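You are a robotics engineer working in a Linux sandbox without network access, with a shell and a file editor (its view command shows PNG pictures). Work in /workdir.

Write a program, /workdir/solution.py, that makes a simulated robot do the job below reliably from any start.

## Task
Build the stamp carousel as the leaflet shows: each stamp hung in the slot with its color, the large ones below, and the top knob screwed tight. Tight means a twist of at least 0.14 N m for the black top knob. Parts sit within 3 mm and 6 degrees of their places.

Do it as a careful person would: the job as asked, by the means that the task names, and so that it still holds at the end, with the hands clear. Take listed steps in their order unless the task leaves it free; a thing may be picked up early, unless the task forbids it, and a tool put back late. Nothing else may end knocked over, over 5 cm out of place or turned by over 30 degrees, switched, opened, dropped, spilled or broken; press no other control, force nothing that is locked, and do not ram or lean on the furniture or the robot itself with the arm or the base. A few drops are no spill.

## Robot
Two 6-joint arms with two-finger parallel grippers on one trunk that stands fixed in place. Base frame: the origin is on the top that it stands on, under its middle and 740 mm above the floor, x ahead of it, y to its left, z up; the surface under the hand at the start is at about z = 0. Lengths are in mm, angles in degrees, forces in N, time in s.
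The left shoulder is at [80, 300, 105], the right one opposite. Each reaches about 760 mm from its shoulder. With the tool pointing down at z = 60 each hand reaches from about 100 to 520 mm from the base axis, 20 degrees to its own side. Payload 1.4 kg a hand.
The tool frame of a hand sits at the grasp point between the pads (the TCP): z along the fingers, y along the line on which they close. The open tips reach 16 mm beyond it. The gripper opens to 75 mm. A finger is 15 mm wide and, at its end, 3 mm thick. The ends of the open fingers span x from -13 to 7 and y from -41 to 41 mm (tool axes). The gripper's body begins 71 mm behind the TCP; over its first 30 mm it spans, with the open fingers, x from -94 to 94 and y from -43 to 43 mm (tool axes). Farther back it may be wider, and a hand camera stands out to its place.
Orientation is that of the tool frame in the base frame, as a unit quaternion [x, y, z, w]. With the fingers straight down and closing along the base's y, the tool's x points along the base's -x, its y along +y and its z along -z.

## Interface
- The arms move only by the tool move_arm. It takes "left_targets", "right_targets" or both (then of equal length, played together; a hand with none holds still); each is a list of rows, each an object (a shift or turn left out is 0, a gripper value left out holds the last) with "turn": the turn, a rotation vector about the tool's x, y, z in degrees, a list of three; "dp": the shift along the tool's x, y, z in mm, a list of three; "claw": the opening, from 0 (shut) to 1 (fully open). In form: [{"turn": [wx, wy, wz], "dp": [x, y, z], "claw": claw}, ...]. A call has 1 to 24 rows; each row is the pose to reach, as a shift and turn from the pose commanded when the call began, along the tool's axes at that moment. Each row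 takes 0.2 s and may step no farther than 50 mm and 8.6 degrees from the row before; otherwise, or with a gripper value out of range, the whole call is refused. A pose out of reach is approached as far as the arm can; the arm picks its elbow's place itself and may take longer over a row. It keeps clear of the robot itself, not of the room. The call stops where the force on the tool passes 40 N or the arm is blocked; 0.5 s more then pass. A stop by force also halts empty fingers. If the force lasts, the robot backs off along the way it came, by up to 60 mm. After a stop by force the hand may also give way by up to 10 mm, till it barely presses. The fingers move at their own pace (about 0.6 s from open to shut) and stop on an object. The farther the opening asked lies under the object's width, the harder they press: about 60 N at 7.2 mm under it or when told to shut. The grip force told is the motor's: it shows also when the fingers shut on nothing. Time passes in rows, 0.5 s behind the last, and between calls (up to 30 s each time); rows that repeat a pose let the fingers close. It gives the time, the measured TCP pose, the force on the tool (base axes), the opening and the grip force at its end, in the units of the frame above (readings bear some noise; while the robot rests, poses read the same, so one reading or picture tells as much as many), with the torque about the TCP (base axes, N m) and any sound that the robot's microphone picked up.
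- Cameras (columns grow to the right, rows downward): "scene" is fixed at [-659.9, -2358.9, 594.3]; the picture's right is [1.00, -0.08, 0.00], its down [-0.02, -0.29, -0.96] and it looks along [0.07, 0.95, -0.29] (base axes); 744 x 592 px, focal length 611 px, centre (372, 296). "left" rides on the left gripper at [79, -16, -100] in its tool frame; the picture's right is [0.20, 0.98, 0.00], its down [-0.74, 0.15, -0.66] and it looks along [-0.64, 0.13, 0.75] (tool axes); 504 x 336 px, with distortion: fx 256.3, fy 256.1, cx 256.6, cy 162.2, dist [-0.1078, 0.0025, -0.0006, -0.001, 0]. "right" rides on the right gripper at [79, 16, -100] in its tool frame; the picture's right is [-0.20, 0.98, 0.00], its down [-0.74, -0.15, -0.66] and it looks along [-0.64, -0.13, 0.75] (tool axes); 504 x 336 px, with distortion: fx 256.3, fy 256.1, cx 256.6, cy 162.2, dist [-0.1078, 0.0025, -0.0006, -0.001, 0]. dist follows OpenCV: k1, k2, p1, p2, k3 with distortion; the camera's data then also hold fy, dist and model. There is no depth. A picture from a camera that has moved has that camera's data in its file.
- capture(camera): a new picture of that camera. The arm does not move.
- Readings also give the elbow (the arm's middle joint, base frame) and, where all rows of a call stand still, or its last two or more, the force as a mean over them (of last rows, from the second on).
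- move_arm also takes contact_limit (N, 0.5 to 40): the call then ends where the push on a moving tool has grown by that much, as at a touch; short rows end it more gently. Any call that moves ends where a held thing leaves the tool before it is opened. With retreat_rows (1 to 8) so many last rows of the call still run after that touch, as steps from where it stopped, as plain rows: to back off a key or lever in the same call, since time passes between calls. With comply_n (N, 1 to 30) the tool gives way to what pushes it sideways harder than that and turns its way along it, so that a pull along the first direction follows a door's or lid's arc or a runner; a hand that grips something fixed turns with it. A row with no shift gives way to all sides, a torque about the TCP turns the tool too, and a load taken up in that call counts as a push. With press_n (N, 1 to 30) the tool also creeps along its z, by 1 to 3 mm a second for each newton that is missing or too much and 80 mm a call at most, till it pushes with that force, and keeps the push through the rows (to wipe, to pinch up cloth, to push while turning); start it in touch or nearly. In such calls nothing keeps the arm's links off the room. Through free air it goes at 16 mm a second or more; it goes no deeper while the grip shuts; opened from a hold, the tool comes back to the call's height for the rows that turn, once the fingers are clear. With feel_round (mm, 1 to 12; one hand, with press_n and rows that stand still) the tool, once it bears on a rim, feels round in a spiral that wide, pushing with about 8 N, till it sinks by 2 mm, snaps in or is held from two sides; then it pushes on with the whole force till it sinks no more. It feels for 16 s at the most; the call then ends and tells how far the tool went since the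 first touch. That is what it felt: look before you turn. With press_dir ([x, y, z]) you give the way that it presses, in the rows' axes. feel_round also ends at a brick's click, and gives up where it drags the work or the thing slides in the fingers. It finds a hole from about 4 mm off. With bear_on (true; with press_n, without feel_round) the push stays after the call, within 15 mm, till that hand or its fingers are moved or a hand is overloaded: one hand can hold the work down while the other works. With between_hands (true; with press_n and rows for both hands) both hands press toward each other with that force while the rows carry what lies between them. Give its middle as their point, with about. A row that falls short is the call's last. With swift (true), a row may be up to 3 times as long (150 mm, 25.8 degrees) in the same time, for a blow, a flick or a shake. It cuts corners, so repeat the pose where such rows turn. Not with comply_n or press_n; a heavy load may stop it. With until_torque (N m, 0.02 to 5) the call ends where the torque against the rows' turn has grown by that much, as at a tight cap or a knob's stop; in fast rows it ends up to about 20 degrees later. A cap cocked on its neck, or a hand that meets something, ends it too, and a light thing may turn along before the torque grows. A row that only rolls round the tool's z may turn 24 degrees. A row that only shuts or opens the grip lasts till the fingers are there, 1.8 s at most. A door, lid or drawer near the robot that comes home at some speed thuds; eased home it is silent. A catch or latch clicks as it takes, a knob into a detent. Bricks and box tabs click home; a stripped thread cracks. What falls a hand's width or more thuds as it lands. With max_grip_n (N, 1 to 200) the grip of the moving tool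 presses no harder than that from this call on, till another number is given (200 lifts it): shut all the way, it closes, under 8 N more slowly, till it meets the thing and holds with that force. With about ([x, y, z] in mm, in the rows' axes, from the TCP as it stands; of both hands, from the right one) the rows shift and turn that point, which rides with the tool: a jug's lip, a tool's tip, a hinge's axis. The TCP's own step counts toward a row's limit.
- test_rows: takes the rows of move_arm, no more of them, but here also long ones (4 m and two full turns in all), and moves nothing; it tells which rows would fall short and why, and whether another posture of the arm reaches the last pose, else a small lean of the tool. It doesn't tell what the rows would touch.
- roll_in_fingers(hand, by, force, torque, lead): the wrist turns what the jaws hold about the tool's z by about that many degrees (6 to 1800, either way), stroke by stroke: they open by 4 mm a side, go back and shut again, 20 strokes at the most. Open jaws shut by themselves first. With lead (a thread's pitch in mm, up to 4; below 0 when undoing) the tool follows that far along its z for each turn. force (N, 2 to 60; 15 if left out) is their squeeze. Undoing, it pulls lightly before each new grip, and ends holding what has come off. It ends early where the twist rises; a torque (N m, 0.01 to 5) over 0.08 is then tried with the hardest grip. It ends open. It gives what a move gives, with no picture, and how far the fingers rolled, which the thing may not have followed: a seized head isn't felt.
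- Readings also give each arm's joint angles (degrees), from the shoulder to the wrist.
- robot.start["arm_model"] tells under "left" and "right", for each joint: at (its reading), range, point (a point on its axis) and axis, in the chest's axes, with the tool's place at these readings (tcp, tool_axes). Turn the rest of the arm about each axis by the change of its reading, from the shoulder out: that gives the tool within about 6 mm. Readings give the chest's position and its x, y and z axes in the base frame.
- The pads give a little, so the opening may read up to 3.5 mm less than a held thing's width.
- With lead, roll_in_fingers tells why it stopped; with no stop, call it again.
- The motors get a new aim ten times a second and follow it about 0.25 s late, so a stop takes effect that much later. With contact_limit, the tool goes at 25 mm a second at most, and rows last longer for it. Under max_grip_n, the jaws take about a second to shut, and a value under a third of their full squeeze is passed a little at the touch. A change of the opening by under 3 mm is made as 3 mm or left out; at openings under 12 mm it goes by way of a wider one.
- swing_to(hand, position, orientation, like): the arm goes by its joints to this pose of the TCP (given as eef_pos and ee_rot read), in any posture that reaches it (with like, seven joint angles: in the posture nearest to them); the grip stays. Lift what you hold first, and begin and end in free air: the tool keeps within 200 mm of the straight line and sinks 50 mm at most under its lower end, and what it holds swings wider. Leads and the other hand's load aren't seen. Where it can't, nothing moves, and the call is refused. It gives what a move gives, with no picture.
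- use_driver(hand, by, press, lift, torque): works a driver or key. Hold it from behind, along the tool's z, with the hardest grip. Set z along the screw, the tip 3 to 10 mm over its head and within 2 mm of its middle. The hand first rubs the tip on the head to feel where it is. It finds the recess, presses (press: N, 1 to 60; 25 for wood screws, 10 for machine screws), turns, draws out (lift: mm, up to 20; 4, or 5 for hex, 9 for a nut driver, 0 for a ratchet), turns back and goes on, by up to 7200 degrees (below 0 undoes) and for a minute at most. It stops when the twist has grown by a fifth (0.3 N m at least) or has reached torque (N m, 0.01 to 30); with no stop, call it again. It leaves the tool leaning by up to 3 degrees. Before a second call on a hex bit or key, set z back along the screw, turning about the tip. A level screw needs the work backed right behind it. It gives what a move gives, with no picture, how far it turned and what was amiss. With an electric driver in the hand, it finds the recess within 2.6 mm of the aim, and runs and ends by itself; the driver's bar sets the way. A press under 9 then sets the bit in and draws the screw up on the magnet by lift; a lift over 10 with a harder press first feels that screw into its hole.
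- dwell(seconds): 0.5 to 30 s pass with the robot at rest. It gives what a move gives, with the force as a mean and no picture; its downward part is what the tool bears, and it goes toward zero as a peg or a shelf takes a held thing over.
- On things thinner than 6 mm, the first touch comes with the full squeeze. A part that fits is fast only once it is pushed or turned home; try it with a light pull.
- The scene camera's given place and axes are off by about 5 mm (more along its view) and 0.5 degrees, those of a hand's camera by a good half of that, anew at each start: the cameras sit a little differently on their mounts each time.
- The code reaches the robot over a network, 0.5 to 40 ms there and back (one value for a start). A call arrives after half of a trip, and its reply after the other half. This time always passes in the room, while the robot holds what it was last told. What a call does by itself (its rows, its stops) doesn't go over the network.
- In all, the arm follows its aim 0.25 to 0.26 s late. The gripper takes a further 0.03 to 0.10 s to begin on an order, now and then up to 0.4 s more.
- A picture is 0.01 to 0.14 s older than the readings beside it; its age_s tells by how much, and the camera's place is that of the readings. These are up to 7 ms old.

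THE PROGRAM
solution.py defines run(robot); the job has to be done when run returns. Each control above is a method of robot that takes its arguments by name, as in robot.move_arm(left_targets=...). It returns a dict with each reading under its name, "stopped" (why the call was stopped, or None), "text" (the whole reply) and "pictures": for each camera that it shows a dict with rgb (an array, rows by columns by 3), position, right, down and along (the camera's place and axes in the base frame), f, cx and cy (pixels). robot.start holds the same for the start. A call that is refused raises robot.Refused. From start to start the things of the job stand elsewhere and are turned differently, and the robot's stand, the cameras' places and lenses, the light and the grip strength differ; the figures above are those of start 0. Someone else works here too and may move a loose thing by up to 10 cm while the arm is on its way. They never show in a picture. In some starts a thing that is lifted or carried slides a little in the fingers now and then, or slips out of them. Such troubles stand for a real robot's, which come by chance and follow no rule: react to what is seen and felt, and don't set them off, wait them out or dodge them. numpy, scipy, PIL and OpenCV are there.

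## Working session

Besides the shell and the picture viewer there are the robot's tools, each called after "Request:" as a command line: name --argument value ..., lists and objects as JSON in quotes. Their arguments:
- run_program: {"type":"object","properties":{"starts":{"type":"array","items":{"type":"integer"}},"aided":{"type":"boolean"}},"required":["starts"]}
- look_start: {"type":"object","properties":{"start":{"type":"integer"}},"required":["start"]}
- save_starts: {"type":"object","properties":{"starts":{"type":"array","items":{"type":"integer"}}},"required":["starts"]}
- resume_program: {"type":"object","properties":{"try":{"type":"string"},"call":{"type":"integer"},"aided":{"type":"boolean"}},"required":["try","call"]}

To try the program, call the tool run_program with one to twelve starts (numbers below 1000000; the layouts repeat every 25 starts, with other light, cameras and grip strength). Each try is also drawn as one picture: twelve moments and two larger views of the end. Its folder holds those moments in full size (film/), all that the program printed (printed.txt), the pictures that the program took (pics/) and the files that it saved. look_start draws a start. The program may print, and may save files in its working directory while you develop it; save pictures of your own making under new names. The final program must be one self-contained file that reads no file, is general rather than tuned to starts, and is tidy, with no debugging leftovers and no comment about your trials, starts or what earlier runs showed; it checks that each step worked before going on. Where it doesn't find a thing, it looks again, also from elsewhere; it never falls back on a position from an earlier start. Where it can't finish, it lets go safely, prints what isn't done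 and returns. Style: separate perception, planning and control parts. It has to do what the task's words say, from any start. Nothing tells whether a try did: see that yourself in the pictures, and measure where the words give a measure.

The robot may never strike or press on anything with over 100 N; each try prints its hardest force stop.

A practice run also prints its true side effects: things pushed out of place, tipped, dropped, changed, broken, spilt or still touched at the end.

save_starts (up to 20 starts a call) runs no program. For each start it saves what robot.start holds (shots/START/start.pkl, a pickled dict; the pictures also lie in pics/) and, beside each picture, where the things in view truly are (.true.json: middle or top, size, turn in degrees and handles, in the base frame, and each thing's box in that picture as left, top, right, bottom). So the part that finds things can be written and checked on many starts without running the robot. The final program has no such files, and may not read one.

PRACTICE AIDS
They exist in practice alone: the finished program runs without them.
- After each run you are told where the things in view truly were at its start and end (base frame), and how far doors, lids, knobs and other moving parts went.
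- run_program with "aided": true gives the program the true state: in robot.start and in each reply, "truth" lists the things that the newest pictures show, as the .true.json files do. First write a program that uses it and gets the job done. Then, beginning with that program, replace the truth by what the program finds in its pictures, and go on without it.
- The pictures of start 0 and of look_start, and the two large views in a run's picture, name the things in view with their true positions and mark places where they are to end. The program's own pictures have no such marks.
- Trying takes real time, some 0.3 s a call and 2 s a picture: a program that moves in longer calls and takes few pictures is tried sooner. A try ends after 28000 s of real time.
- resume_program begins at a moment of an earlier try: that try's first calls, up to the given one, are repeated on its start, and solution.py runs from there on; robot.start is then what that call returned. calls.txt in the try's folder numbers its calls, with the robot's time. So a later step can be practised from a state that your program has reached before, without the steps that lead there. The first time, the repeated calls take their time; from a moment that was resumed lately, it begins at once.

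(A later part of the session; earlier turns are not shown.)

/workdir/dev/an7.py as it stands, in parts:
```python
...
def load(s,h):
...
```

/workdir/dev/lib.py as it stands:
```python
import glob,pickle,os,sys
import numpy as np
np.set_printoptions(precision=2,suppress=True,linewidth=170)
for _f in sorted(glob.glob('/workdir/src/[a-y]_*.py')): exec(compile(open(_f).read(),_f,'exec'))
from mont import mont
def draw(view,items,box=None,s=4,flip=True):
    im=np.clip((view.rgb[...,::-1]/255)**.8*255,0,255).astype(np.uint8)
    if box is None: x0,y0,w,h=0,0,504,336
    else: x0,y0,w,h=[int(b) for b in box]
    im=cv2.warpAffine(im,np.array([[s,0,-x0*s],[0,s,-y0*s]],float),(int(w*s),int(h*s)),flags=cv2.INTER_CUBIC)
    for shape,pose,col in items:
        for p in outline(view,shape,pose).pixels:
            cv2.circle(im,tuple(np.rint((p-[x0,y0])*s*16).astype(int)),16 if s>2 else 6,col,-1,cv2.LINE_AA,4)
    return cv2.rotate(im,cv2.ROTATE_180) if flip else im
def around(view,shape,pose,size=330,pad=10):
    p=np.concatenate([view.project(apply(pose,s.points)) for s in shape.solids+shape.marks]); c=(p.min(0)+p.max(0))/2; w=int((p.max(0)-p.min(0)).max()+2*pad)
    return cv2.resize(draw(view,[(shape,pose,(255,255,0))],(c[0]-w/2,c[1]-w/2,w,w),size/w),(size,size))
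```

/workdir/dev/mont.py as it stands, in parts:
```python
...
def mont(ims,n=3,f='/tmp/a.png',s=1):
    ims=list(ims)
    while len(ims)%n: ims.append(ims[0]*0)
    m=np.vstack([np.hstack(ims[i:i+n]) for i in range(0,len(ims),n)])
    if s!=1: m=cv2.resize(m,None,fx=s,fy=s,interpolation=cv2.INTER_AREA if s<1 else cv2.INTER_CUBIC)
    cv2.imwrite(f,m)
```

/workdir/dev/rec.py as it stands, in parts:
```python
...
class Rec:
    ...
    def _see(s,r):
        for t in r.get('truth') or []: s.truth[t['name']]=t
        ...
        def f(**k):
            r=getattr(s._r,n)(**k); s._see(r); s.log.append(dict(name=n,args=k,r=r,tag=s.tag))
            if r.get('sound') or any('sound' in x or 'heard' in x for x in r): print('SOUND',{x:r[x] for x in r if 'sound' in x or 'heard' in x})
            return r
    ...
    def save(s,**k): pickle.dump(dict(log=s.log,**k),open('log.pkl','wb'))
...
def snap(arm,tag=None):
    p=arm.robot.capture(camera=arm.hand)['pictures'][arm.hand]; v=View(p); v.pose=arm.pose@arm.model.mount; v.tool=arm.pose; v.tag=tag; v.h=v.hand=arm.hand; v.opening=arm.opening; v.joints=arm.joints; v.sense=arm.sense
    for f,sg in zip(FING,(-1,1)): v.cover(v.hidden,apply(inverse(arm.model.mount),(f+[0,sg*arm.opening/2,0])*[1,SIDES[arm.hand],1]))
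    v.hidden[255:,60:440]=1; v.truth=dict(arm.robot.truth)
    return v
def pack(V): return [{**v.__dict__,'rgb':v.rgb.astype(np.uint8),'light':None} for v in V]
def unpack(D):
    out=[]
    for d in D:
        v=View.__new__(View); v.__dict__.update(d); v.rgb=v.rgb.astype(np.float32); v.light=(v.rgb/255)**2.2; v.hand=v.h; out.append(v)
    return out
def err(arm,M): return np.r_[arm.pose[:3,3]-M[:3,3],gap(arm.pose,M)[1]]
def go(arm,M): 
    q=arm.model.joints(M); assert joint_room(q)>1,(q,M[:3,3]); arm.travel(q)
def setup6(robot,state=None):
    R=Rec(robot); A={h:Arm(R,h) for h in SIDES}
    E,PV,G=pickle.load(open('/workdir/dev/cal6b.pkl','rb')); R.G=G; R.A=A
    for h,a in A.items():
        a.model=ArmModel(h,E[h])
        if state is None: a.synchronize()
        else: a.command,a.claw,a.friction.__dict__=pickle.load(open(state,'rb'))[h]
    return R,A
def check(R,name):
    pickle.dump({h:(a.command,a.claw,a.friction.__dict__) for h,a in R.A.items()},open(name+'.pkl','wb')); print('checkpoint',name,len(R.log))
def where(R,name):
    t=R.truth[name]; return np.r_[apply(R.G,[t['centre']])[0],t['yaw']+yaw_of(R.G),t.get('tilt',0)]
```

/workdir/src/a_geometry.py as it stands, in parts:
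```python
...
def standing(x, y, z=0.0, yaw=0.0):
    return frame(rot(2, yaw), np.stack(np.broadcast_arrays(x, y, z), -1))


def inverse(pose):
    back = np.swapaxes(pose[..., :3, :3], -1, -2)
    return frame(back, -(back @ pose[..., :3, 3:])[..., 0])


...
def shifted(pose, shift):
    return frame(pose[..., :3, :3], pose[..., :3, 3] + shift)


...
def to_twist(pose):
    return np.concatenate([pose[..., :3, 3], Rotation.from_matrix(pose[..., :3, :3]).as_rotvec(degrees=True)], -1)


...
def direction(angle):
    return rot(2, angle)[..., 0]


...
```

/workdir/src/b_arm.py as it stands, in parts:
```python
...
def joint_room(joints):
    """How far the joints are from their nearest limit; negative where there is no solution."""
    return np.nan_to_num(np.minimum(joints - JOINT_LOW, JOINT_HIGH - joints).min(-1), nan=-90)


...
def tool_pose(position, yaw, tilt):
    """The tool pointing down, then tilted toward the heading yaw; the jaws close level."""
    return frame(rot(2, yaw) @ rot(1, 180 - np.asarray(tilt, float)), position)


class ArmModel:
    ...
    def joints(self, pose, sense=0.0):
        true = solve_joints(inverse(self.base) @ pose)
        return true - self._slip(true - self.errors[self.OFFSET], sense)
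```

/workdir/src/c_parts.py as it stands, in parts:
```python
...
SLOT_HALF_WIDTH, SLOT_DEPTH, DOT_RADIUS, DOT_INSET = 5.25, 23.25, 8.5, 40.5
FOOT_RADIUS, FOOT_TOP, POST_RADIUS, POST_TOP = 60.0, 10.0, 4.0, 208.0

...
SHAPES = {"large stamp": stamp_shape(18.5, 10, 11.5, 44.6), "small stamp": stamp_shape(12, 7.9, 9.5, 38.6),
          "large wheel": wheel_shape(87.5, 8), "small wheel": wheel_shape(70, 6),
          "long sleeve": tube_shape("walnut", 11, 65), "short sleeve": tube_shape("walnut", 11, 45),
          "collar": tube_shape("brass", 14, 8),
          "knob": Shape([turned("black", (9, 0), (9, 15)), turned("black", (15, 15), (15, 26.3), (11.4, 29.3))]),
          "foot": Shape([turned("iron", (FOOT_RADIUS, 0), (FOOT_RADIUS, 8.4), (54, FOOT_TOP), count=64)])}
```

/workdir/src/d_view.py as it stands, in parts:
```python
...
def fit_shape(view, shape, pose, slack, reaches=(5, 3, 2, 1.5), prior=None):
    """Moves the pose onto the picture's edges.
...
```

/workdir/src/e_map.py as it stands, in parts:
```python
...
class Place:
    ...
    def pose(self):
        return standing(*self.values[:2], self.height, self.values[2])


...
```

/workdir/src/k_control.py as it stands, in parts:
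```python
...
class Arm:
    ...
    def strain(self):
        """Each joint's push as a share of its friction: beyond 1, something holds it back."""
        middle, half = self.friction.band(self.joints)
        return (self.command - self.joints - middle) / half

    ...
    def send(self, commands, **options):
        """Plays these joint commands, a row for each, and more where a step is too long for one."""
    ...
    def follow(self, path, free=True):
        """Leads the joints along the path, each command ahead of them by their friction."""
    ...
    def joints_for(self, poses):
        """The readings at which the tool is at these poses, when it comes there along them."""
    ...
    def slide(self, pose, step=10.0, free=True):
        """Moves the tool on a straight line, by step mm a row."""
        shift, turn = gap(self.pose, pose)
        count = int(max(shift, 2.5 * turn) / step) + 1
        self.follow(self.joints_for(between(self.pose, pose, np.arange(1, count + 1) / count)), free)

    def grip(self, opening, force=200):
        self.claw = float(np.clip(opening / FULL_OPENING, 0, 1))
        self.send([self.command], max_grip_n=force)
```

View /workdir/runs/010_start6/film.png

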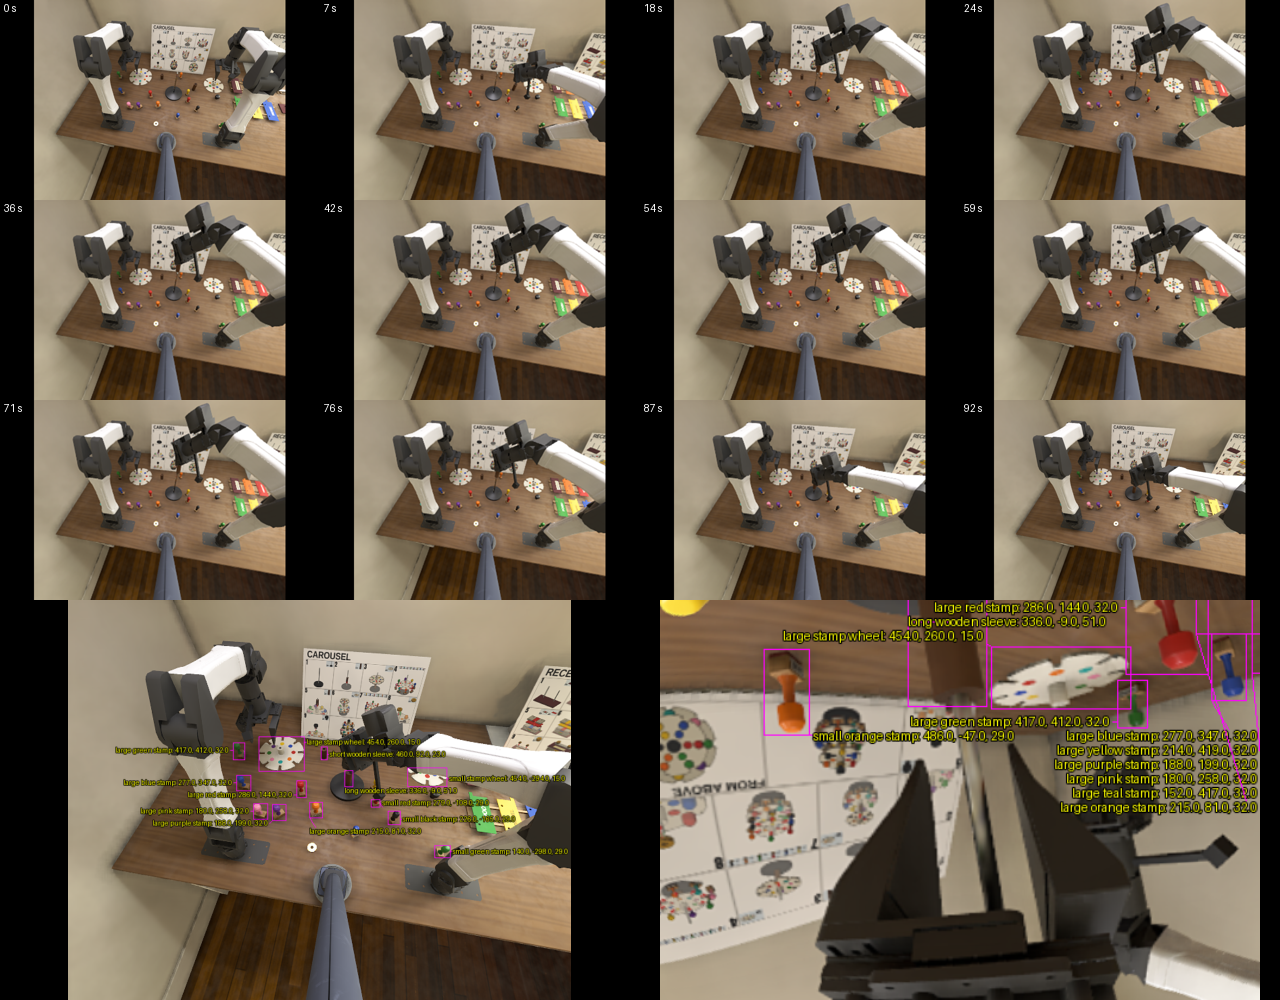

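```bash
cd /workdir; sed -i 's/= 60.0, 10.0, 4.0, 208.0/= 60.0, 18.0, 4.0, 208.0/; s/(FOOT_RADIUS, 8.4), (54, FOOT_TOP)/(FOOT_RADIUS, 8.4), (54, 10), (12, FOOT_TOP)/' src/c_parts.py
cat > dev/ex.py <<'E'
from rec import *
class X:
    def __init__(s,R,A,F): s.R,s.A,s.F,s.V=R,A,np.array(F,float),[]
    def held(s): return s.a.pose@s.inh
    def tool(s,p,yaw): return standing(*p,yaw)@inverse(s.inh)
    def refit(s,kind,dy=0):
        a=s.a; s.V.append(snap(a,'held')); f=fit_shape(s.V[-1],SHAPES[kind],inverse(a.model.mount)@s.inh@standing(0,0,0,dy),(3,1,3,1,3,3),(8,5,3,2,1.5)); new=a.model.mount@f.pose@standing(0,0,0,-dy); print(' inhand',round(f.support,2),f.samples,to_twist(inverse(s.inh)@new))
        if f.support>.5: s.inh=new
    def pick(s,h,kind,c,yaw,tilt,z,w,force,wy=None,lift=70):
        a=s.a=s.A[h]; s.kind=kind; s.dy=0 if wy is None else wy-yaw
        G=tool_pose(np.r_[c,z],yaw,tilt); a.grip(w); go(a,shifted(G,[0,0,110])); a.slide(G); a.slide(G); s.V.append(snap(a,'pre'))
        a.grip(0,force); print(kind,'width',a.opening,err(a,G)); s.inh=inverse(a.pose)@standing(*c,0,yaw)
        a.slide(shifted(G,[0,0,lift])); s.refit(kind,s.dy)
    def tap(s,p,yaw,depth=9):
        a=s.a; a.slide(s.tool([*p,214],yaw),4); a.slide(s.tool([*p,211],yaw),2); a.slide(s.tool([*p,208-depth],yaw),2.5,False)
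        o=rot(2,-yaw)@(s.held()[:3,3]-[*s.F,208]); print(' tap',o.round(1),a.strain.round(1)); return o[2]
    def thread(s,yaw,low):
        a=s.a; go(a,s.tool([*(s.F-100*direction(yaw)[:2]),228],yaw)); a.slide(s.tool([*s.F,222],yaw),20); s.refit(s.kind,s.dy)
        for off in [(0,0),(-1.5,0),(0,1.5),(0,-1.5),(1.5,0),(-3,0),(-1.5,2.5),(-1.5,-2.5),(1.5,2.5),(1.5,-2.5),(0,0)]:
            if s.tap(s.F+(rot(2,yaw)@[*off,0])[:2],yaw)<-3.5: break
        else: raise Exception('no')
        if low is None: return
        p=s.held()[:2,3]
        for z in np.linspace(200,low,int((200-low)/35)+2)[1:]:
            a.slide(s.tool([*p,z],yaw),7,False); print('  down',z,s.held()[:3,3]-[*p,z],a.strain.round(1))
        s.release(yaw)
    def release(s,yaw,w=45):
        a=s.a; a.grip(w); a.slide(shifted(a.pose,-30*direction(yaw)+[0,0,10]));a.slide(shifted(a.pose,-70*direction(yaw)+[0,0,30]),20); s.V.append(snap(a,'done'))
E
cat > solution.py <<'E'
import sys
sys.path.insert(0,'/workdir/dev')
from ex import *
def run(robot):
    R,A=setup6(robot,'/workdir/runs/010_start6/low.pkl'); x=X(R,A,[337.4,-17.4])
    for r in pickle.load(open('/workdir/runs/010_start6/log.pkl','rb'))['log']: R._see(r['r'])
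    try:
        a=x.a=A['right']; a.slide(shifted(a.pose,[0,0,5]),3); x.release(45); print(where(R,'long wooden sleeve')); go(a,tool_pose([330,-280,170],10,20))
        w=where(R,'large stamp wheel'); x.pick('left','large wheel',w[:2],-6,45,28,50,40,w[3],120); x.thread(-48,100); print(where(R,'large stamp wheel'))
        check(R,'wheel')
        w=where(R,'short wooden sleeve'); go(x.a,tool_pose([330,150,200],-30,40)); x.pick('left','short sleeve',w[:2],-27,45,37,45,25); go(x.a,tool_pose([330,150,260],-30,45)); x.thread(-48,115); print(where(R,'short wooden sleeve'))
        go(x.a,tool_pose([300,260,170],-10,20))
        w=where(R,'small stamp wheel'); x.pick('right','small wheel',w[:2],-25,45,28,50,40,w[3],120); go(x.a,tool_pose([350,-250,260],10,45)); x.thread(45,159); print(where(R,'small stamp wheel'))
        go(x.a,tool_pose([330,-280,170],10,20)); check(R,'small')
        x.pick('left','collar',[101.2,70.6],-80,35,18.5,48,25); go(x.a,tool_pose([200,120,250],-50,35)); x.thread(-48,189); go(x.a,tool_pose([300,260,170],-10,20))
        x.pick('right','knob',[337,-310.9],0,35,31,50,25); go(x.a,tool_pose([300,-200,260],20,35)); x.a.slide(x.tool([*x.F,222],75),20); x.refit('knob'); check(R,'knob')
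        pickle.dump(x.inh,open('inh.pkl','wb'))
        print({k:v for k,v in R.truth.items() if 'knob' in k or 'collar' in k or 'foot' in k})
    finally: R.save(V=pack(x.V))
E
python -c "import solution"
```

```text
(no output)
```

Request:
resume_program --try "010_start6" --call 71 --aided true

```text
start 6: the program crashed; ended at 204 s after 91 calls; force stops 0; side effects: none; picture: runs/011_start6/film.png
truly, at the start (base frame, mm): long wooden sleeve middle [389.0, -147.0, 33.0], turned -24.0 degrees; large stamp wheel middle [454.0, 260.0, 15.0], turned -80.0 degrees; large red stamp middle [286.0, 144.0, 32.0], turned 24.0 degrees; large blue stamp middle [277.0, 347.0, 32.0], turned 88.0 degrees; large purple stamp middle [188.0, 199.0, 32.0], turned 134.0 degrees; large green stamp middle [417.0, 412.0, 32.0], turned 13.0 degrees; large pink stamp middle [180.0, 258.0, 32.0], turned 84.0 degrees; large orange stamp middle [215.0, 81.0, 32.0], turned -63.0 degrees; short wooden sleeve middle [460.0, 92.0, 23.0], turned 71.0 degrees; small stamp wheel middle [454.0, -294.0, 15.0], turned -5.0 degrees; small black stamp middle [226.0, -165.0, 29.0], turned 141.0 degrees; small orange stamp middle [486.0, -47.0, 29.0], turned -144.0 degrees; small green stamp middle [140.0, -298.0, 29.0], turned -172.0 degrees; small red stamp middle [279.0, -108.0, 29.0], turned 112.0 degrees; small blue stamp middle [159.0, -49.0, 29.0], turned -54.0 degrees; small yellow stamp middle [340.0, -104.0, 29.0], turned -54.0 degrees
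truly, at the end (base frame, mm): long wooden sleeve middle [335.0, -10.0, 51.0], turned -22.0 degrees; large stamp wheel middle [335.0, -10.0, 98.0], turned -122.0 degrees; large red stamp middle [286.0, 144.0, 32.0], turned 24.0 degrees; large blue stamp middle [277.0, 347.0, 32.0], turned 88.0 degrees; large green stamp middle [417.0, 412.0, 32.0], turned 13.0 degrees; short wooden sleeve middle [335.0, -10.0, 136.0], turned 50.0 degrees; small stamp wheel middle [335.0, -10.0, 173.0], turned 65.0 degrees; small black stamp middle [226.0, -165.0, 29.0], turned 141.0 degrees; small orange stamp middle [486.0, -47.0, 29.0], turned -144.0 degrees; small green stamp middle [140.0, -298.0, 29.0], turned -172.0 degrees; small red stamp middle [279.0, -108.0, 29.0], turned 112.0 degrees; small blue stamp middle [159.0, -49.0, 29.0], turned -54.0 degrees; small yellow stamp middle [340.0, -104.0, 29.0], turned -54.0 degrees; black top knob middle [341.0, -303.0, 15.0], turned -49.0 degrees; green tab card middle [297.0, -446.0, 14.0], turned 0.0 degrees; carousel foot middle [335.0, -10.0, 104.0], turned -90.0 degrees

[ 337.39  -17.37   98.   -123.35    0.  ]
checkpoint wheel 27
short sleeve width 20.2 [ 6.4  -3.3   7.41  1.55]
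 inhand 0.92 101 [ 0.5   0.32  0.74  0.23  1.11 -0.15]
 inhand 0.99 101 [ 0.35  0.15 -0.01  0.31 -1.03  0.28]
 tap [ 4.7  1.  -0.6] [-1.1 -0.6  1.2 -0.3 -0.9  0.7]
 tap [ 2.8  0.6 -0.6] [ 0.4 -0.5  1.1 -0.3 -0.9 -1. ]
 tap [ 4.1  1.4 -0.8] [ 0.7 -0.6  1.2 -0.4  0.7  0.7]
 tap [ 3.6 -1.7 -0.6] [-0.7 -0.5  1.2 -0.5 -0.7 -0.7]
 tap [ 5.7  0.3 -0.7] [ 0.6 -0.6  1.3 -0.5 -0.8  0.7]
 tap [-0.8  0.  -8.7] [-0.8 -1.1  1.1 -0.8 -0.8 -0.8]
  down 171.66666666666666 [1.24 0.22 2.18] [ 0.5 -0.9  1.2 -1.   0.7  0.8]
  down 143.33333333333334 [ 0.46 -0.5  -0.72] [-0.9 -1.   0.8 -0.7 -1.  -0.8]
  down 115.0 [ 1.03 -0.29  0.03] [-0.8  0.9  1.1 -0.9 -1.   0.5]
[337.39 -17.37 136.    48.65   0.  ]
small wheel width 21.6 [ 2.95 -0.47  1.23  0.89]
 inhand 0.98 214 [ 1.61  0.93  0.44 -0.11 -0.1   0.65]
 inhand 0.94 214 [ 0.01  0.05  0.01  0.02 -0.01  0.09]
 tap [ -1.3  -0.  -10.9] [ 0.7 -1.1  1.  -1.2  1.1 -0.8]
  down 179.5 [0.52 0.48 3.6 ] [ 0.7 -0.5  0.9 -0.7  0.9  0.8]
  down 159.0 [0.19 1.02 0.22] [ 0.6  1.   0.9 -0.8 -0.7 -0.9]
[337.39 -17.37 173.    63.65   0.  ]
checkpoint small 88
Traceback (most recent call last):
  File "solution.py", line 15, in run
    x.pick('left','collar',[101.2,70.6],-80,35,18.5,48,25); go(x.a,tool_pose([200,120,250],-50,35)); x.thread(-48,189); go(x.a,tool_pose([300,260,170],-10,20))
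    ~~~~~~^^^^^^^^^^^^^^^^^^^^^^^^^^^^^^^^^^^^^^^^^^^^^^^^
  File "/workdir/dev/ex.py", line 11, in pick
    G=tool_pose(np.r_[c,z],yaw,tilt); a.grip(w); go(a,shifted(G,[0,0,110])); a.slide(G); a.slide(G); s.V.append(snap(a,'pre'))
                                                                             ~~~~~~~^^^
  File "/workdir/src/k_control.py", line 141, in slide
    self.follow(self.joints_for(between(self.pose, pose, np.arange(1, count + 1) / count)), free)
    ~~~~~~~~~~~^^^^^^^^^^^^^^^^^^^^^^^^^^^^^^^^^^^^^^^^^^^^^^^^^^^^^^^^^^^^^^^^^^^^^^^^^^^^^^^^^^
  File "/workdir/src/k_control.py", line 117, in follow
    self.send(path + middle + half * pushes)
    ~~~~~~~~~^^^^^^^^^^^^^^^^^^^^^^^^^^^^^^^
  File "/workdir/src/k_control.py", line 105, in send
    raise Stopped(reply["stopped"] or "out of reach")
lib.Stopped: out of reach
```

```bash
cd /workdir; head -22 runs/011_start6/printed.txt; cd dev; cat > t11.py <<'E'
from rec import *
L=pickle.load(open('../runs/011_start6/log.pkl','rb')); r=L['log'][-1]['r']; print({k:r[k] for k in r if k.startswith('left')})
V=unpack(L['V']); mont([draw(v,[],s=1) for v in V[1:13]],4,s=.75)
E
python t11.py
```

```text
[337.39 -17.37  51.   -23.35   0.  ]
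large wheel width 22.6 [ 0.48 -0.5  -0.13  0.49]
 inhand 0.96 265 [-0.03 -0.36  1.28  0.14 -0.05  0.32]
 inhand 0.93 265 [-0.28 -0.01  0.14 -0.01  0.    0.06]
 tap [ -1.6   0.2 -12.3] [ 0.5 -1.4  1.1 -1.4 -0.8  0.8]
  down 166.66666666666666 [-0.5   0.24 -4.74] [-0.7 -1.5  1.  -1.2  0.7 -0.8]
  down 133.33333333333331 [-0.37  0.12 -3.18] [ 0.6 -1.4  1.2 -1.2 -0.9  1. ]
  down 100.0 [-0.64 -0.34 -1.95] [-0.7  0.6  1.2 -1.2 -0.9 -0.6]
[ 337.39  -17.37   98.   -123.35    0.  ]
checkpoint wheel 27
short sleeve width 20.2 [ 6.4  -3.3   7.41  1.55]
 inhand 0.92 101 [ 0.5   0.32  0.74  0.23  1.11 -0.15]
 inhand 0.99 101 [ 0.35  0.15 -0.01  0.31 -1.03  0.28]
 tap [ 4.7  1.  -0.6] [-1.1 -0.6  1.2 -0.3 -0.9  0.7]
 tap [ 2.8  0.6 -0.6] [ 0.4 -0.5  1.1 -0.3 -0.9 -1. ]
 tap [ 4.1  1.4 -0.8] [ 0.7 -0.6  1.2 -0.4  0.7  0.7]
 tap [ 3.6 -1.7 -0.6] [-0.7 -0.5  1.2 -0.5 -0.7 -0.7]
 tap [ 5.7  0.3 -0.7] [ 0.6 -0.6  1.3 -0.5 -0.8  0.7]
 tap [-0.8  0.  -8.7] [-0.8 -1.1  1.1 -0.8 -0.8 -0.8]
  down 171.66666666666666 [1.24 0.22 2.18] [ 0.5 -0.9  1.2 -1.   0.7  0.8]
  down 143.33333333333334 [ 0.46 -0.5  -0.72] [-0.9 -1.   0.8 -0.7 -1.  -0.8]
  down 115.0 [ 1.03 -0.29  0.03] [-0.8  0.9  1.1 -0.9 -1.   0.5]
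{'left_eef_pos': [112.2, 86.3, 32.1], 'left_ee_rot': [0.617, 0.738, -0.168, 0.214], 'left_wrist_force': [1.6, 1.2, 3.5], 'left_wrist_torque': [0.08, 0.02, -0.1], 'left_width': 48.2, 'left_finger_force': 0.0, 'left_joint angles': [76.2, -29.3, 0.0, 150.5, 27.2, 89.1, -3.3], 'left_elbow': [34.1, 406.0, 335.0], 'left hand out of reach, approached as far as the arm can': "row 10 (row 10: the arm would meet the robot's body; short by 4.0 mm and 0.0 degrees)", "left joints allow a turn about the tool's z of": [120.0, -130.0]}
```

View /tmp/a.png

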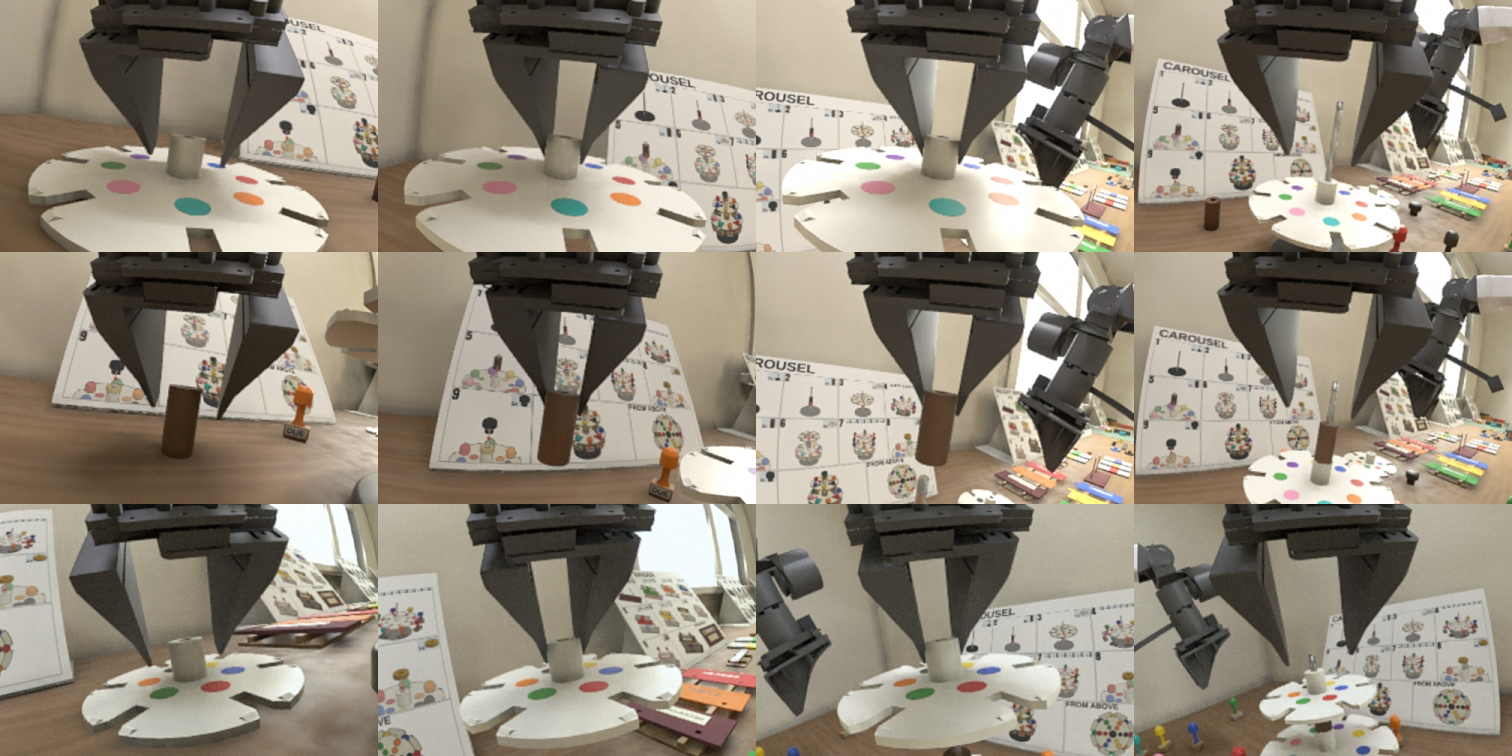

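```bash
cd /workdir; head -3 runs/011_start6/calls.txt; tail -4 runs/011_start6/calls.txt
cat > solution.py <<'E'
import sys
sys.path.insert(0,'/workdir/dev')
from ex import *
def run(robot):
    R,A=setup6(robot,'/workdir/runs/011_start6/small.pkl'); x=X(R,A,[337.4,-17.4])
    for r in pickle.load(open('/workdir/runs/011_start6/log.pkl','rb'))['log']: R._see(r['r'])
    try:
        x.pick('left','collar',[101.2,70.6],-100,30,18.5,48,25,lift=120); go(x.a,tool_pose([200,120,250],-50,30)); x.thread(-48,189); go(x.a,tool_pose([300,260,170],-10,20))
        x.pick('right','knob',[337,-310.9],0,35,31,50,25); go(x.a,tool_pose([300,-200,260],20,35)); x.a.slide(x.tool([*x.F,222],45),20); x.refit('knob'); check(R,'knob')
        pickle.dump(x.inh,open('inh.pkl','wb'))
        print({k:v for k,v in R.truth.items() if 'knob' in k or 'collar' in k or 'foot' in k})
        for t in (25,30,35,40,45,50):
            ok=[y for y in range(-90,180,3) if min(joint_room(x.a.model.joints(tool_pose([*x.F,z],y,t))) for z in (225,250))>3]; print(t,ok[:1],ok[-1:])
        a=x.a
        for z in (210,206,202,198,194):
            a.slide(x.tool([*x.F,z],45),2,False); print(z,x.held()[:3,3],a.strain.round(1),where(R,'black top knob'))
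    finally: R.save(V=pack(x.V))
E
python -c "import solution"
```

```text
1 0.8 s swing_to
2 1.5 s swing_to
3 3.9 s move_arm
159 197.0 s move_arm
160 198.2 s move_arm
161 201.8 s move_arm
162 204.3 s move_arm
```

Request:
resume_program --try "011_start6" --call 159 --aided true

```text
start 6: the program crashed; ended at 248 s after 33 calls; force stops 0; side effects: sc knob is still touched; picture: runs/012_start6/film.png
truly, at the start (base frame, mm): long wooden sleeve middle [389.0, -147.0, 33.0], turned -24.0 degrees; large stamp wheel middle [454.0, 260.0, 15.0], turned -80.0 degrees; large red stamp middle [286.0, 144.0, 32.0], turned 24.0 degrees; large blue stamp middle [277.0, 347.0, 32.0], turned 88.0 degrees; large purple stamp middle [188.0, 199.0, 32.0], turned 134.0 degrees; large green stamp middle [417.0, 412.0, 32.0], turned 13.0 degrees; large pink stamp middle [180.0, 258.0, 32.0], turned 84.0 degrees; large orange stamp middle [215.0, 81.0, 32.0], turned -63.0 degrees; short wooden sleeve middle [460.0, 92.0, 23.0], turned 71.0 degrees; small stamp wheel middle [454.0, -294.0, 15.0], turned -5.0 degrees; small black stamp middle [226.0, -165.0, 29.0], turned 141.0 degrees; small orange stamp middle [486.0, -47.0, 29.0], turned -144.0 degrees; small green stamp middle [140.0, -298.0, 29.0], turned -172.0 degrees; small red stamp middle [279.0, -108.0, 29.0], turned 112.0 degrees; small blue stamp middle [159.0, -49.0, 29.0], turned -54.0 degrees; small yellow stamp middle [340.0, -104.0, 29.0], turned -54.0 degrees
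truly, at the end (base frame, mm): large stamp wheel middle [335.0, -10.0, 98.0], turned -122.0 degrees; large red stamp middle [286.0, 144.0, 32.0], turned 24.0 degrees; large blue stamp middle [277.0, 347.0, 32.0], turned 88.0 degrees; large yellow stamp middle [214.0, 419.0, 32.0], turned -128.0 degrees; large purple stamp middle [188.0, 199.0, 32.0], turned 134.0 degrees; large green stamp middle [417.0, 412.0, 32.0], turned 13.0 degrees; large pink stamp middle [180.0, 258.0, 32.0], turned 84.0 degrees; large teal stamp middle [152.0, 417.0, 32.0], turned -136.0 degrees; large orange stamp middle [215.0, 81.0, 32.0], turned -63.0 degrees; small stamp wheel middle [335.0, -10.0, 173.0], turned 65.0 degrees; small black stamp middle [226.0, -165.0, 29.0], turned 141.0 degrees; small orange stamp middle [486.0, -47.0, 29.0], turned -144.0 degrees; small green stamp middle [140.0, -298.0, 29.0], turned -172.0 degrees; small red stamp middle [279.0, -108.0, 29.0], turned 112.0 degrees; small blue stamp middle [159.0, -49.0, 29.0], turned -54.0 degrees; small yellow stamp middle [340.0, -104.0, 29.0], turned -54.0 degrees
collar width 0.0 [ 0.07 -6.69  4.4   1.67]
 inhand 0.11 81 [-1.02  0.84  0.92  0.02 -0.17  0.11]
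 inhand 0.27 82 [-3.8  -0.53  3.59  0.3  -5.66 -0.11]
 tap [ 1.9  0.9 -8.1] [ 0.3 -0.9  0.9 -0.7 -1.   0.8]
  down 189.0 [ 0.23 -1.17  0.4 ] [-0.6 -1.2  1.3 -1.1 -0.9 -1. ]
knob width 26.9 [ 5.63 -0.1   3.14  1.04]
 inhand 0.89 79 [ 3.23 -0.27 -1.39  0.13  2.48 -0.44]
 inhand 0.98 81 [-1.49  0.09  1.18 -0.17 -1.47 -0.26]
checkpoint knob 32
{}
25 [30] [63]
30 [6] [84]
35 [-3] [93]
40 [-9] [99]
45 [-12] [105]
50 [-15] [108]
Traceback (most recent call last):
  File "solution.py", line 16, in run
    a.slide(x.tool([*x.F,z],45),2,False); print(z,x.held()[:3,3],a.strain.round(1),where(R,'black top knob'))
                                                                                   ~~~~~^^^^^^^^^^^^^^^^^^^^
  File "/workdir/dev/rec.py", line 46, in where
    t=R.truth[name]; return np.r_[apply(R.G,[t['centre']])[0],t['yaw']+yaw_of(R.G),t.get('tilt',0)]
      ~~~~~~~^^^^^^
KeyError: 'black top knob'
```

```bash
cd /workdir/dev; cat > t11.py <<'E'
from rec import *
L=pickle.load(open('../runs/012_start6/log.pkl','rb'))['log']
for i,l in enumerate(L[:28]):
    r=l['r']
    if l['name']=='move_arm':
        h='left' if 'left_targets' in l['args'] else 'right'; t=l['args'][h+'_targets']
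        if i<7 or i>19: print(i,h,len(t),np.round(t[-1]['dp'],1),np.round(t[-1]['turn'],1),r['clock'],r[h+'_eef_pos'],r[h+'_joint angles'],r[h+'_width'],r[h+'_wrist_force'])
E
python t11.py
```

```text
0 left 1 [0. 0. 0.] [0. 0. 0.] 199.5 [294.3, 276.1, 166.3] [7.7, -12.2, 0.0, 105.4, 71.0, 92.1, -2.0] 48.0 [-2.1, -1.3, -2.7]
1 left 23 [ 154.7 -221.3   -1.4] [ 35.4 -11.6  84.4] 204.6 [112.9, 85.9, 120.9] [71.7, -25.2, 0.0, 125.9, 55.5, 78.0, -24.6] 48.0 [1.4, -3.6, 3.4]
2 left 12 [58.4  6.5 97.7] [-1.9  1.8 -2.8] 207.6 [112.7, 88.8, 11.0] [71.8, -20.2, 0.0, 148.6, 28.1, 78.4, -23.8] 48.0 [0.9, -0.4, 3.3]
3 left 1 [-20.1  -2.6  -3.8] [ 1.7 -3.   3.1] 208.3 [110.5, 85.4, 12.1] [72.3, -20.2, 0.0, 148.6, 27.6, 77.9, -24.2] 48.0 [-0.6, 5.4, -1.9]
5 left 1 [0. 0. 0.] [0. 0. 0.] 211.1 [110.6, 81.0, 14.0] [72.2, -19.8, 0.0, 148.0, 27.1, 77.3, -24.8] 0.0 [-0.8, 1.0, -1.6]
6 left 12 [ -40.1    1.4 -110.9] [-1.3  4.  -3.4] 214.0 [113.4, 88.7, 132.4] [71.4, -25.3, 0.0, 123.3, 58.5, 77.9, -24.4] 0.0 [-3.6, 2.2, -3.7]
20 left 10 [155.4 142.3  16. ] [-16.1   9.8 -37.8] 230.9 [293.6, 273.7, 163.4] [8.0, -12.5, 0.0, 106.3, 70.2, 92.2, -0.3] 45.1 [3.4, -1.3, 3.9]
21 right 1 [0. 0. 0.] [0. 0. 0.] 231.7 [338.0, -271.4, 175.9] [4.9, -8.4, 0.0, 101.0, 65.2, 86.2, -8.1] 49.7 [-4.4, 0.0, -3.6]
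22 right 6 [ 10.9 -37.5  26.2] [  7.6 -16.9   9.6] 233.4 [342.8, -303.0, 145.7] [-1.7, -22.1, 0.0, 122.7, 42.1, 87.0, -4.3] 49.7 [4.8, 0.4, 2.4]
23 right 11 [74.1  8.7 88.4] [-2.3  1.1 -2.1] 236.2 [340.1, -301.7, 35.9] [-1.6, -17.7, 0.0, 145.4, 15.2, 86.5, -4.8] 49.7 [-0.5, 0.2, 3.5]
24 right 1 [-19.5  -4.4  -3.6] [ 1.9 -2.3  1.3] 236.9 [343.7, -301.4, 37.0] [-1.5, -17.4, 0.0, 145.3, 14.4, 86.9, -4.3] 49.7 [-5.4, -0.3, -1.5]
26 right 1 [0. 0. 0.] [0. 0. 0.] 238.9 [346.6, -302.2, 39.5] [-1.5, -17.3, 0.0, 144.8, 14.2, 87.0, -4.2] 26.9 [-4.3, 0.0, -0.3]
27 right 7 [-34.9  -5.4 -62.9] [ 0.4  1.9 -0.8] 240.8 [343.4, -305.1, 107.4] [-2.0, -22.0, 0.0, 131.5, 33.0, 87.1, -4.7] 26.9 [1.1, 0.5, -4.8]
```

```bash
cd /workdir; cat > solution.py <<'E'
import sys
sys.path.insert(0,'/workdir/dev')
from ex import *
def run(robot):
    R,A=setup6(robot); D=[]; rng=np.random.default_rng(2)
    P={'A':[10]*5,'B':[10,10,10,8,6,4,2],'C':[5]*10,'D':[10,10,8,6,4,3,3,2,2,2],'E':[10,10,10,7,5,3,2,1.3,.8,.5,.4]}
    try:
        for k in range(10):
            a=A['right' if k%2 else 'left']; s=SIDES[a.hand]
            while 1:
                M=tool_pose([rng.uniform(230,470),s*rng.uniform(180,400),100],rng.uniform(-70,70),rng.uniform(5,45))
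                if joint_room(a.model.joints(np.array([M,shifted(M,[0,0,50])]))).min()>6: break
            for n,p in P.items():
                go(a,shifted(M,[0,0,50])); z=50-np.cumsum(p); q=a.joints_for(np.array([shifted(M,[0,0,x]) for x in z])); q0=a.joints
                a.follow(q); rec=[a.joints]; c=a.command; e=[err(a,M)[:3]]
                for j in range(2): a.send([c]); rec.append(a.joints)
                e.append(err(a,M)[:3])
                if n=='B': a.grip(0,25); rec.append(a.joints); e.append(err(a,M)[:3]); a.grip(75)
                D.append(dict(n=n,h=a.hand,q0=q0,q=q,c=c,rec=rec,e=e,M=M))
    finally: R.save(D=D)
E
python -c "import solution"
```

```text
(no output)
```

Request:
run_program --starts '[6]'

```text
start 6: the program ran to its end; ended at 326 s after 222 calls; force stops 0; side effects: none; picture: runs/013_start6/film.png
truly, at the start (base frame, mm): long wooden sleeve middle [389.0, -147.0, 33.0], turned -24.0 degrees; large stamp wheel middle [454.0, 260.0, 15.0], turned -80.0 degrees; large red stamp middle [286.0, 144.0, 32.0], turned 24.0 degrees; large blue stamp middle [277.0, 347.0, 32.0], turned 88.0 degrees; large purple stamp middle [188.0, 199.0, 32.0], turned 134.0 degrees; large green stamp middle [417.0, 412.0, 32.0], turned 13.0 degrees; large pink stamp middle [180.0, 258.0, 32.0], turned 84.0 degrees; large orange stamp middle [215.0, 81.0, 32.0], turned -63.0 degrees; short wooden sleeve middle [460.0, 92.0, 23.0], turned 71.0 degrees; small stamp wheel middle [454.0, -294.0, 15.0], turned -5.0 degrees; small black stamp middle [226.0, -165.0, 29.0], turned 141.0 degrees; small orange stamp middle [486.0, -47.0, 29.0], turned -144.0 degrees; small green stamp middle [140.0, -298.0, 29.0], turned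 -172.0 degrees; small red stamp middle [279.0, -108.0, 29.0], turned 112.0 degrees; small blue stamp middle [159.0, -49.0, 29.0], turned -54.0 degrees; small yellow stamp middle [340.0, -104.0, 29.0], turned -54.0 degrees
truly, at the end (base frame, mm): long wooden sleeve middle [389.0, -147.0, 33.0], turned -24.0 degrees; large stamp wheel middle [454.0, 260.0, 15.0], turned -80.0 degrees; large red stamp middle [286.0, 144.0, 32.0], turned 24.0 degrees; large blue stamp middle [277.0, 347.0, 32.0], turned 88.0 degrees; large yellow stamp middle [214.0, 419.0, 32.0], turned -128.0 degrees; large purple stamp middle [188.0, 199.0, 32.0], turned 134.0 degrees; large green stamp middle [417.0, 412.0, 32.0], turned 13.0 degrees; large pink stamp middle [180.0, 258.0, 32.0], turned 84.0 degrees; large teal stamp middle [152.0, 417.0, 32.0], turned -136.0 degrees; large orange stamp middle [215.0, 81.0, 32.0], turned -63.0 degrees; short wooden sleeve middle [460.0, 92.0, 23.0], turned 71.0 degrees; small stamp wheel middle [454.0, -294.0, 15.0], turned -5.0 degrees; small black stamp middle [226.0, -165.0, 29.0], turned 141.0 degrees; small orange stamp middle [486.0, -47.0, 29.0], turned -144.0 degrees; small green stamp middle [140.0, -298.0, 29.0], turned -172.0 degrees; small red stamp middle [279.0, -108.0, 29.0], turned 112.0 degrees
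```

```bash
cd /workdir/dev; cat > t12.py <<'E'
from rec import *
D=pickle.load(open('../runs/013_start6/log.pkl','rb'))['D']
for n in 'ABCDE':
    d=[x for x in D if x['n']==n]
    e=np.array([x['e'] for x in d]); print(n,'rms',np.sqrt((e**2).mean(0)).round(1).tolist(),'creep',np.linalg.norm(e[:,1]-e[:,0],axis=1).round(1), np.linalg.norm(e[:,-1]-e[:,1],axis=1).round(1) if n=='B' else '')
for k in (0,1,2,3):
  for x in D[5*k:5*k+5]: print(x['n'],(x['q'][-1]-x['q0']).round(1),'lag',(x['c']-x['rec'][0]),'err',x['rec'][0]-x['q'][-1],'cr',x['rec'][2]-x['rec'][0])
E
python t12.py
```

```text
A rms [[1.6, 1.0, 1.0], [0.9, 0.9, 1.2]] creep [2.1 2.  3.1 2.6 2.1 0.6 0.8 2.3 2.  2. ] 
B rms [[0.6, 1.4, 1.1], [0.8, 1.4, 1.1], [0.8, 1.7, 1.9]] creep [0.9 0.4 0.5 0.5 0.2 0.3 0.6 0.3 0.5 1.3] [1.1 1.3 0.6 0.6 3.1 2.9 0.6 1.5 2.5 2.6]
C rms [[0.9, 1.3, 0.9], [1.0, 1.2, 0.8]] creep [1.4 0.9 1.1 1.  0.4 1.3 1.  1.1 1.1 1.6] 
D rms [[0.8, 1.1, 1.4], [1.0, 1.2, 1.3]] creep [0.8 0.2 0.8 0.7 0.4 0.3 0.3 0.3 0.4 0.3] 
E rms [[0.7, 1.0, 0.6], [0.7, 1.0, 0.5]] creep [0.2 0.7 0.2 0.3 0.2 0.3 0.2 0.3 0.6 0.1] 
A [ -0.1  -0.   11.6 -11.6  -0.    0. ] lag [ 0.32  0.63  0.8  -1.32  0.78  0.78] err [0.13 0.16 0.18 0.21 0.27 0.13] cr [ 0.01  0.1   0.03 -0.49 -0.02  0.05]
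B [ -0.    0.3  11.5 -11.3  -0.    0. ] lag [ 0.27  0.77  1.05 -1.31  0.79  0.43] err [ 0.18  0.02 -0.15  0.09  0.25  0.48] cr [ 0.01  0.05  0.15 -0.14  0.01 -0.03]
C [  0.    0.7  11.  -11.   -0.   -0.3] lag [ 0.14  1.04  0.7  -1.29  0.83  0.33] err [ 0.31 -0.25  0.25  0.03  0.21  0.59] cr [-0.02  0.21  0.06 -0.28  0.04 -0.  ]
D [ -0.    0.1  11.2 -11.3   0.   -0.1] lag [ 0.21  1.04  0.79 -1.26  0.81  0.52] err [ 0.24 -0.26  0.11  0.    0.23  0.4 ] cr [-0.02 -0.01  0.08 -0.25  0.   -0.01]
E [  0.1  -0.   11.4 -11.4   0.1  -0.2] lag [ 0.21  0.89  0.79 -0.96  0.81  0.56] err [ 0.24 -0.1   0.09 -0.3   0.23  0.36] cr [ 0.    0.04  0.02 -0.02  0.   -0.  ]
A [  0.   -0.4  11.9 -11.5  -0.2   0.2] lag [ 0.2   0.92  0.78 -1.54  0.83 -0.69] err [ 0.24  0.14  0.05  0.42  0.18 -0.25] cr [-0.01  0.04  0.03 -0.49  0.03 -0.02]
B [  0.   -0.6  11.8 -11.4   0.2  -0.5] lag [ 0.26  1.08  0.79 -1.16 -0.75  0.51] err [ 0.18 -0.02  0.04 -0.1  -0.26  0.52] cr [ 0.   -0.    0.05 -0.12 -0.    0.  ]
C [  0.   -0.5  11.9 -11.5  -0.1  -0.2] lag [ 0.16  0.76  1.36 -1.56 -0.77  0.48] err [ 0.28  0.3  -0.54  0.32 -0.24  0.55] cr [-0.01 -0.02  0.11 -0.29  0.02  0.  ]
D [  0.1  -1.   11.5 -11.2  -0.2   0.2] lag [-0.18 -1.48  1.06 -1.31  0.82 -0.58] err [-0.22  0.02 -0.12  0.01  0.2  -0.36] cr [ 0.   -0.05  0.06 -0.11  0.    0.01]
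E [ -0.2  -0.2  11.8 -11.4   0.1  -0.4] lag [-0.16 -1.33  1.04 -1.14  0.72  0.5 ] err [-0.24 -0.13 -0.09 -0.16  0.3   0.52] cr [ 0.   -0.06  0.18 -0.08  0.   -0.  ]
A [  0.4   0.3  11.3 -11.6   0.4   0.1] lag [-0.52  0.98  0.71 -1.72 -0.58 -0.69] err [ 0.06 -0.21  0.18  0.41 -0.43 -0.21] cr [-0.03  0.14  0.02 -0.72  0.03 -0.01]
B [ -0.    0.2  11.3 -11.6  -0.   -0.4] lag [ 0.45  0.71  1.11 -1.51 -0.7   0.71] err [ 0.19  0.05 -0.24  0.14 -0.31  0.28] cr [-0.01  0.03  0.01 -0.13  0.01 -0.  ]
C [  0.2   0.2  11.8 -11.7   0.    0.6] lag [-0.41  0.76  0.82 -1.27 -0.72 -0.48] err [-0.06  0.01  0.07 -0.12 -0.29 -0.42] cr [-0.04 -0.    0.05 -0.29 -0.   -0.02]
D [ -0.3   0.5  11.3 -11.4   0.   -0.5] lag [ 0.38  0.95  0.69 -1.07 -0.68  0.61] err [ 0.25 -0.18  0.2  -0.3  -0.33  0.38] cr [ 0.02 -0.01  0.07 -0.24  0.04 -0.  ]
E [  0.3  -0.2  11.  -11.2   0.    0.5] lag [-0.28  0.9   0.75 -0.92 -0.8  -0.51] err [-0.19 -0.14  0.12 -0.42 -0.21 -0.39] cr [-0.    0.03  0.01 -0.03  0.   -0.  ]
A [ -0.2  -0.1  11.6 -11.6   0.2  -0.2] lag [-0.25  0.77  0.62 -1.63 -0.67  0.6 ] err [-0.14 -0.2   0.42  0.15 -0.34  0.43] cr [-0.08 -0.01  0.02 -0.59  0.01 -0.02]
B [ -0.3  -0.1  11.5 -11.3  -0.4   0.1] lag [-0.08  0.59  1.23 -1.52  0.44  0.32] err [ 0.47 -0.02 -0.24  0.02  0.56  0.71] cr [ 0.    0.01  0.13 -0.17 -0.   -0.  ]
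C [  0.   -0.5  11.7 -11.7   0.1   0.1] lag [ 0.12  0.75  1.19 -1.75 -0.71  0.63] err [ 0.26 -0.18 -0.17  0.25 -0.3   0.4 ] cr [-0.01  0.18  0.03 -0.23  0.   -0.  ]
D [  0.1  -0.2  11.4 -11.3  -0.1   0.3] lag [ 0.28  0.66  1.12 -1.42 -0.65 -0.65] err [ 0.11 -0.09 -0.09 -0.1  -0.36 -0.37] cr [ 0.06 -0.01  0.15 -0.21  0.03  0.08]
E [  0.   -0.2  11.7 -11.5  -0.1  -0.3] lag [ 0.32  0.71  0.81 -1.13 -0.56  0.74] err [ 0.07 -0.14  0.22 -0.39 -0.45  0.3 ] cr [-0.01 -0.01  0.09 -0.1  -0.    0.03]
```

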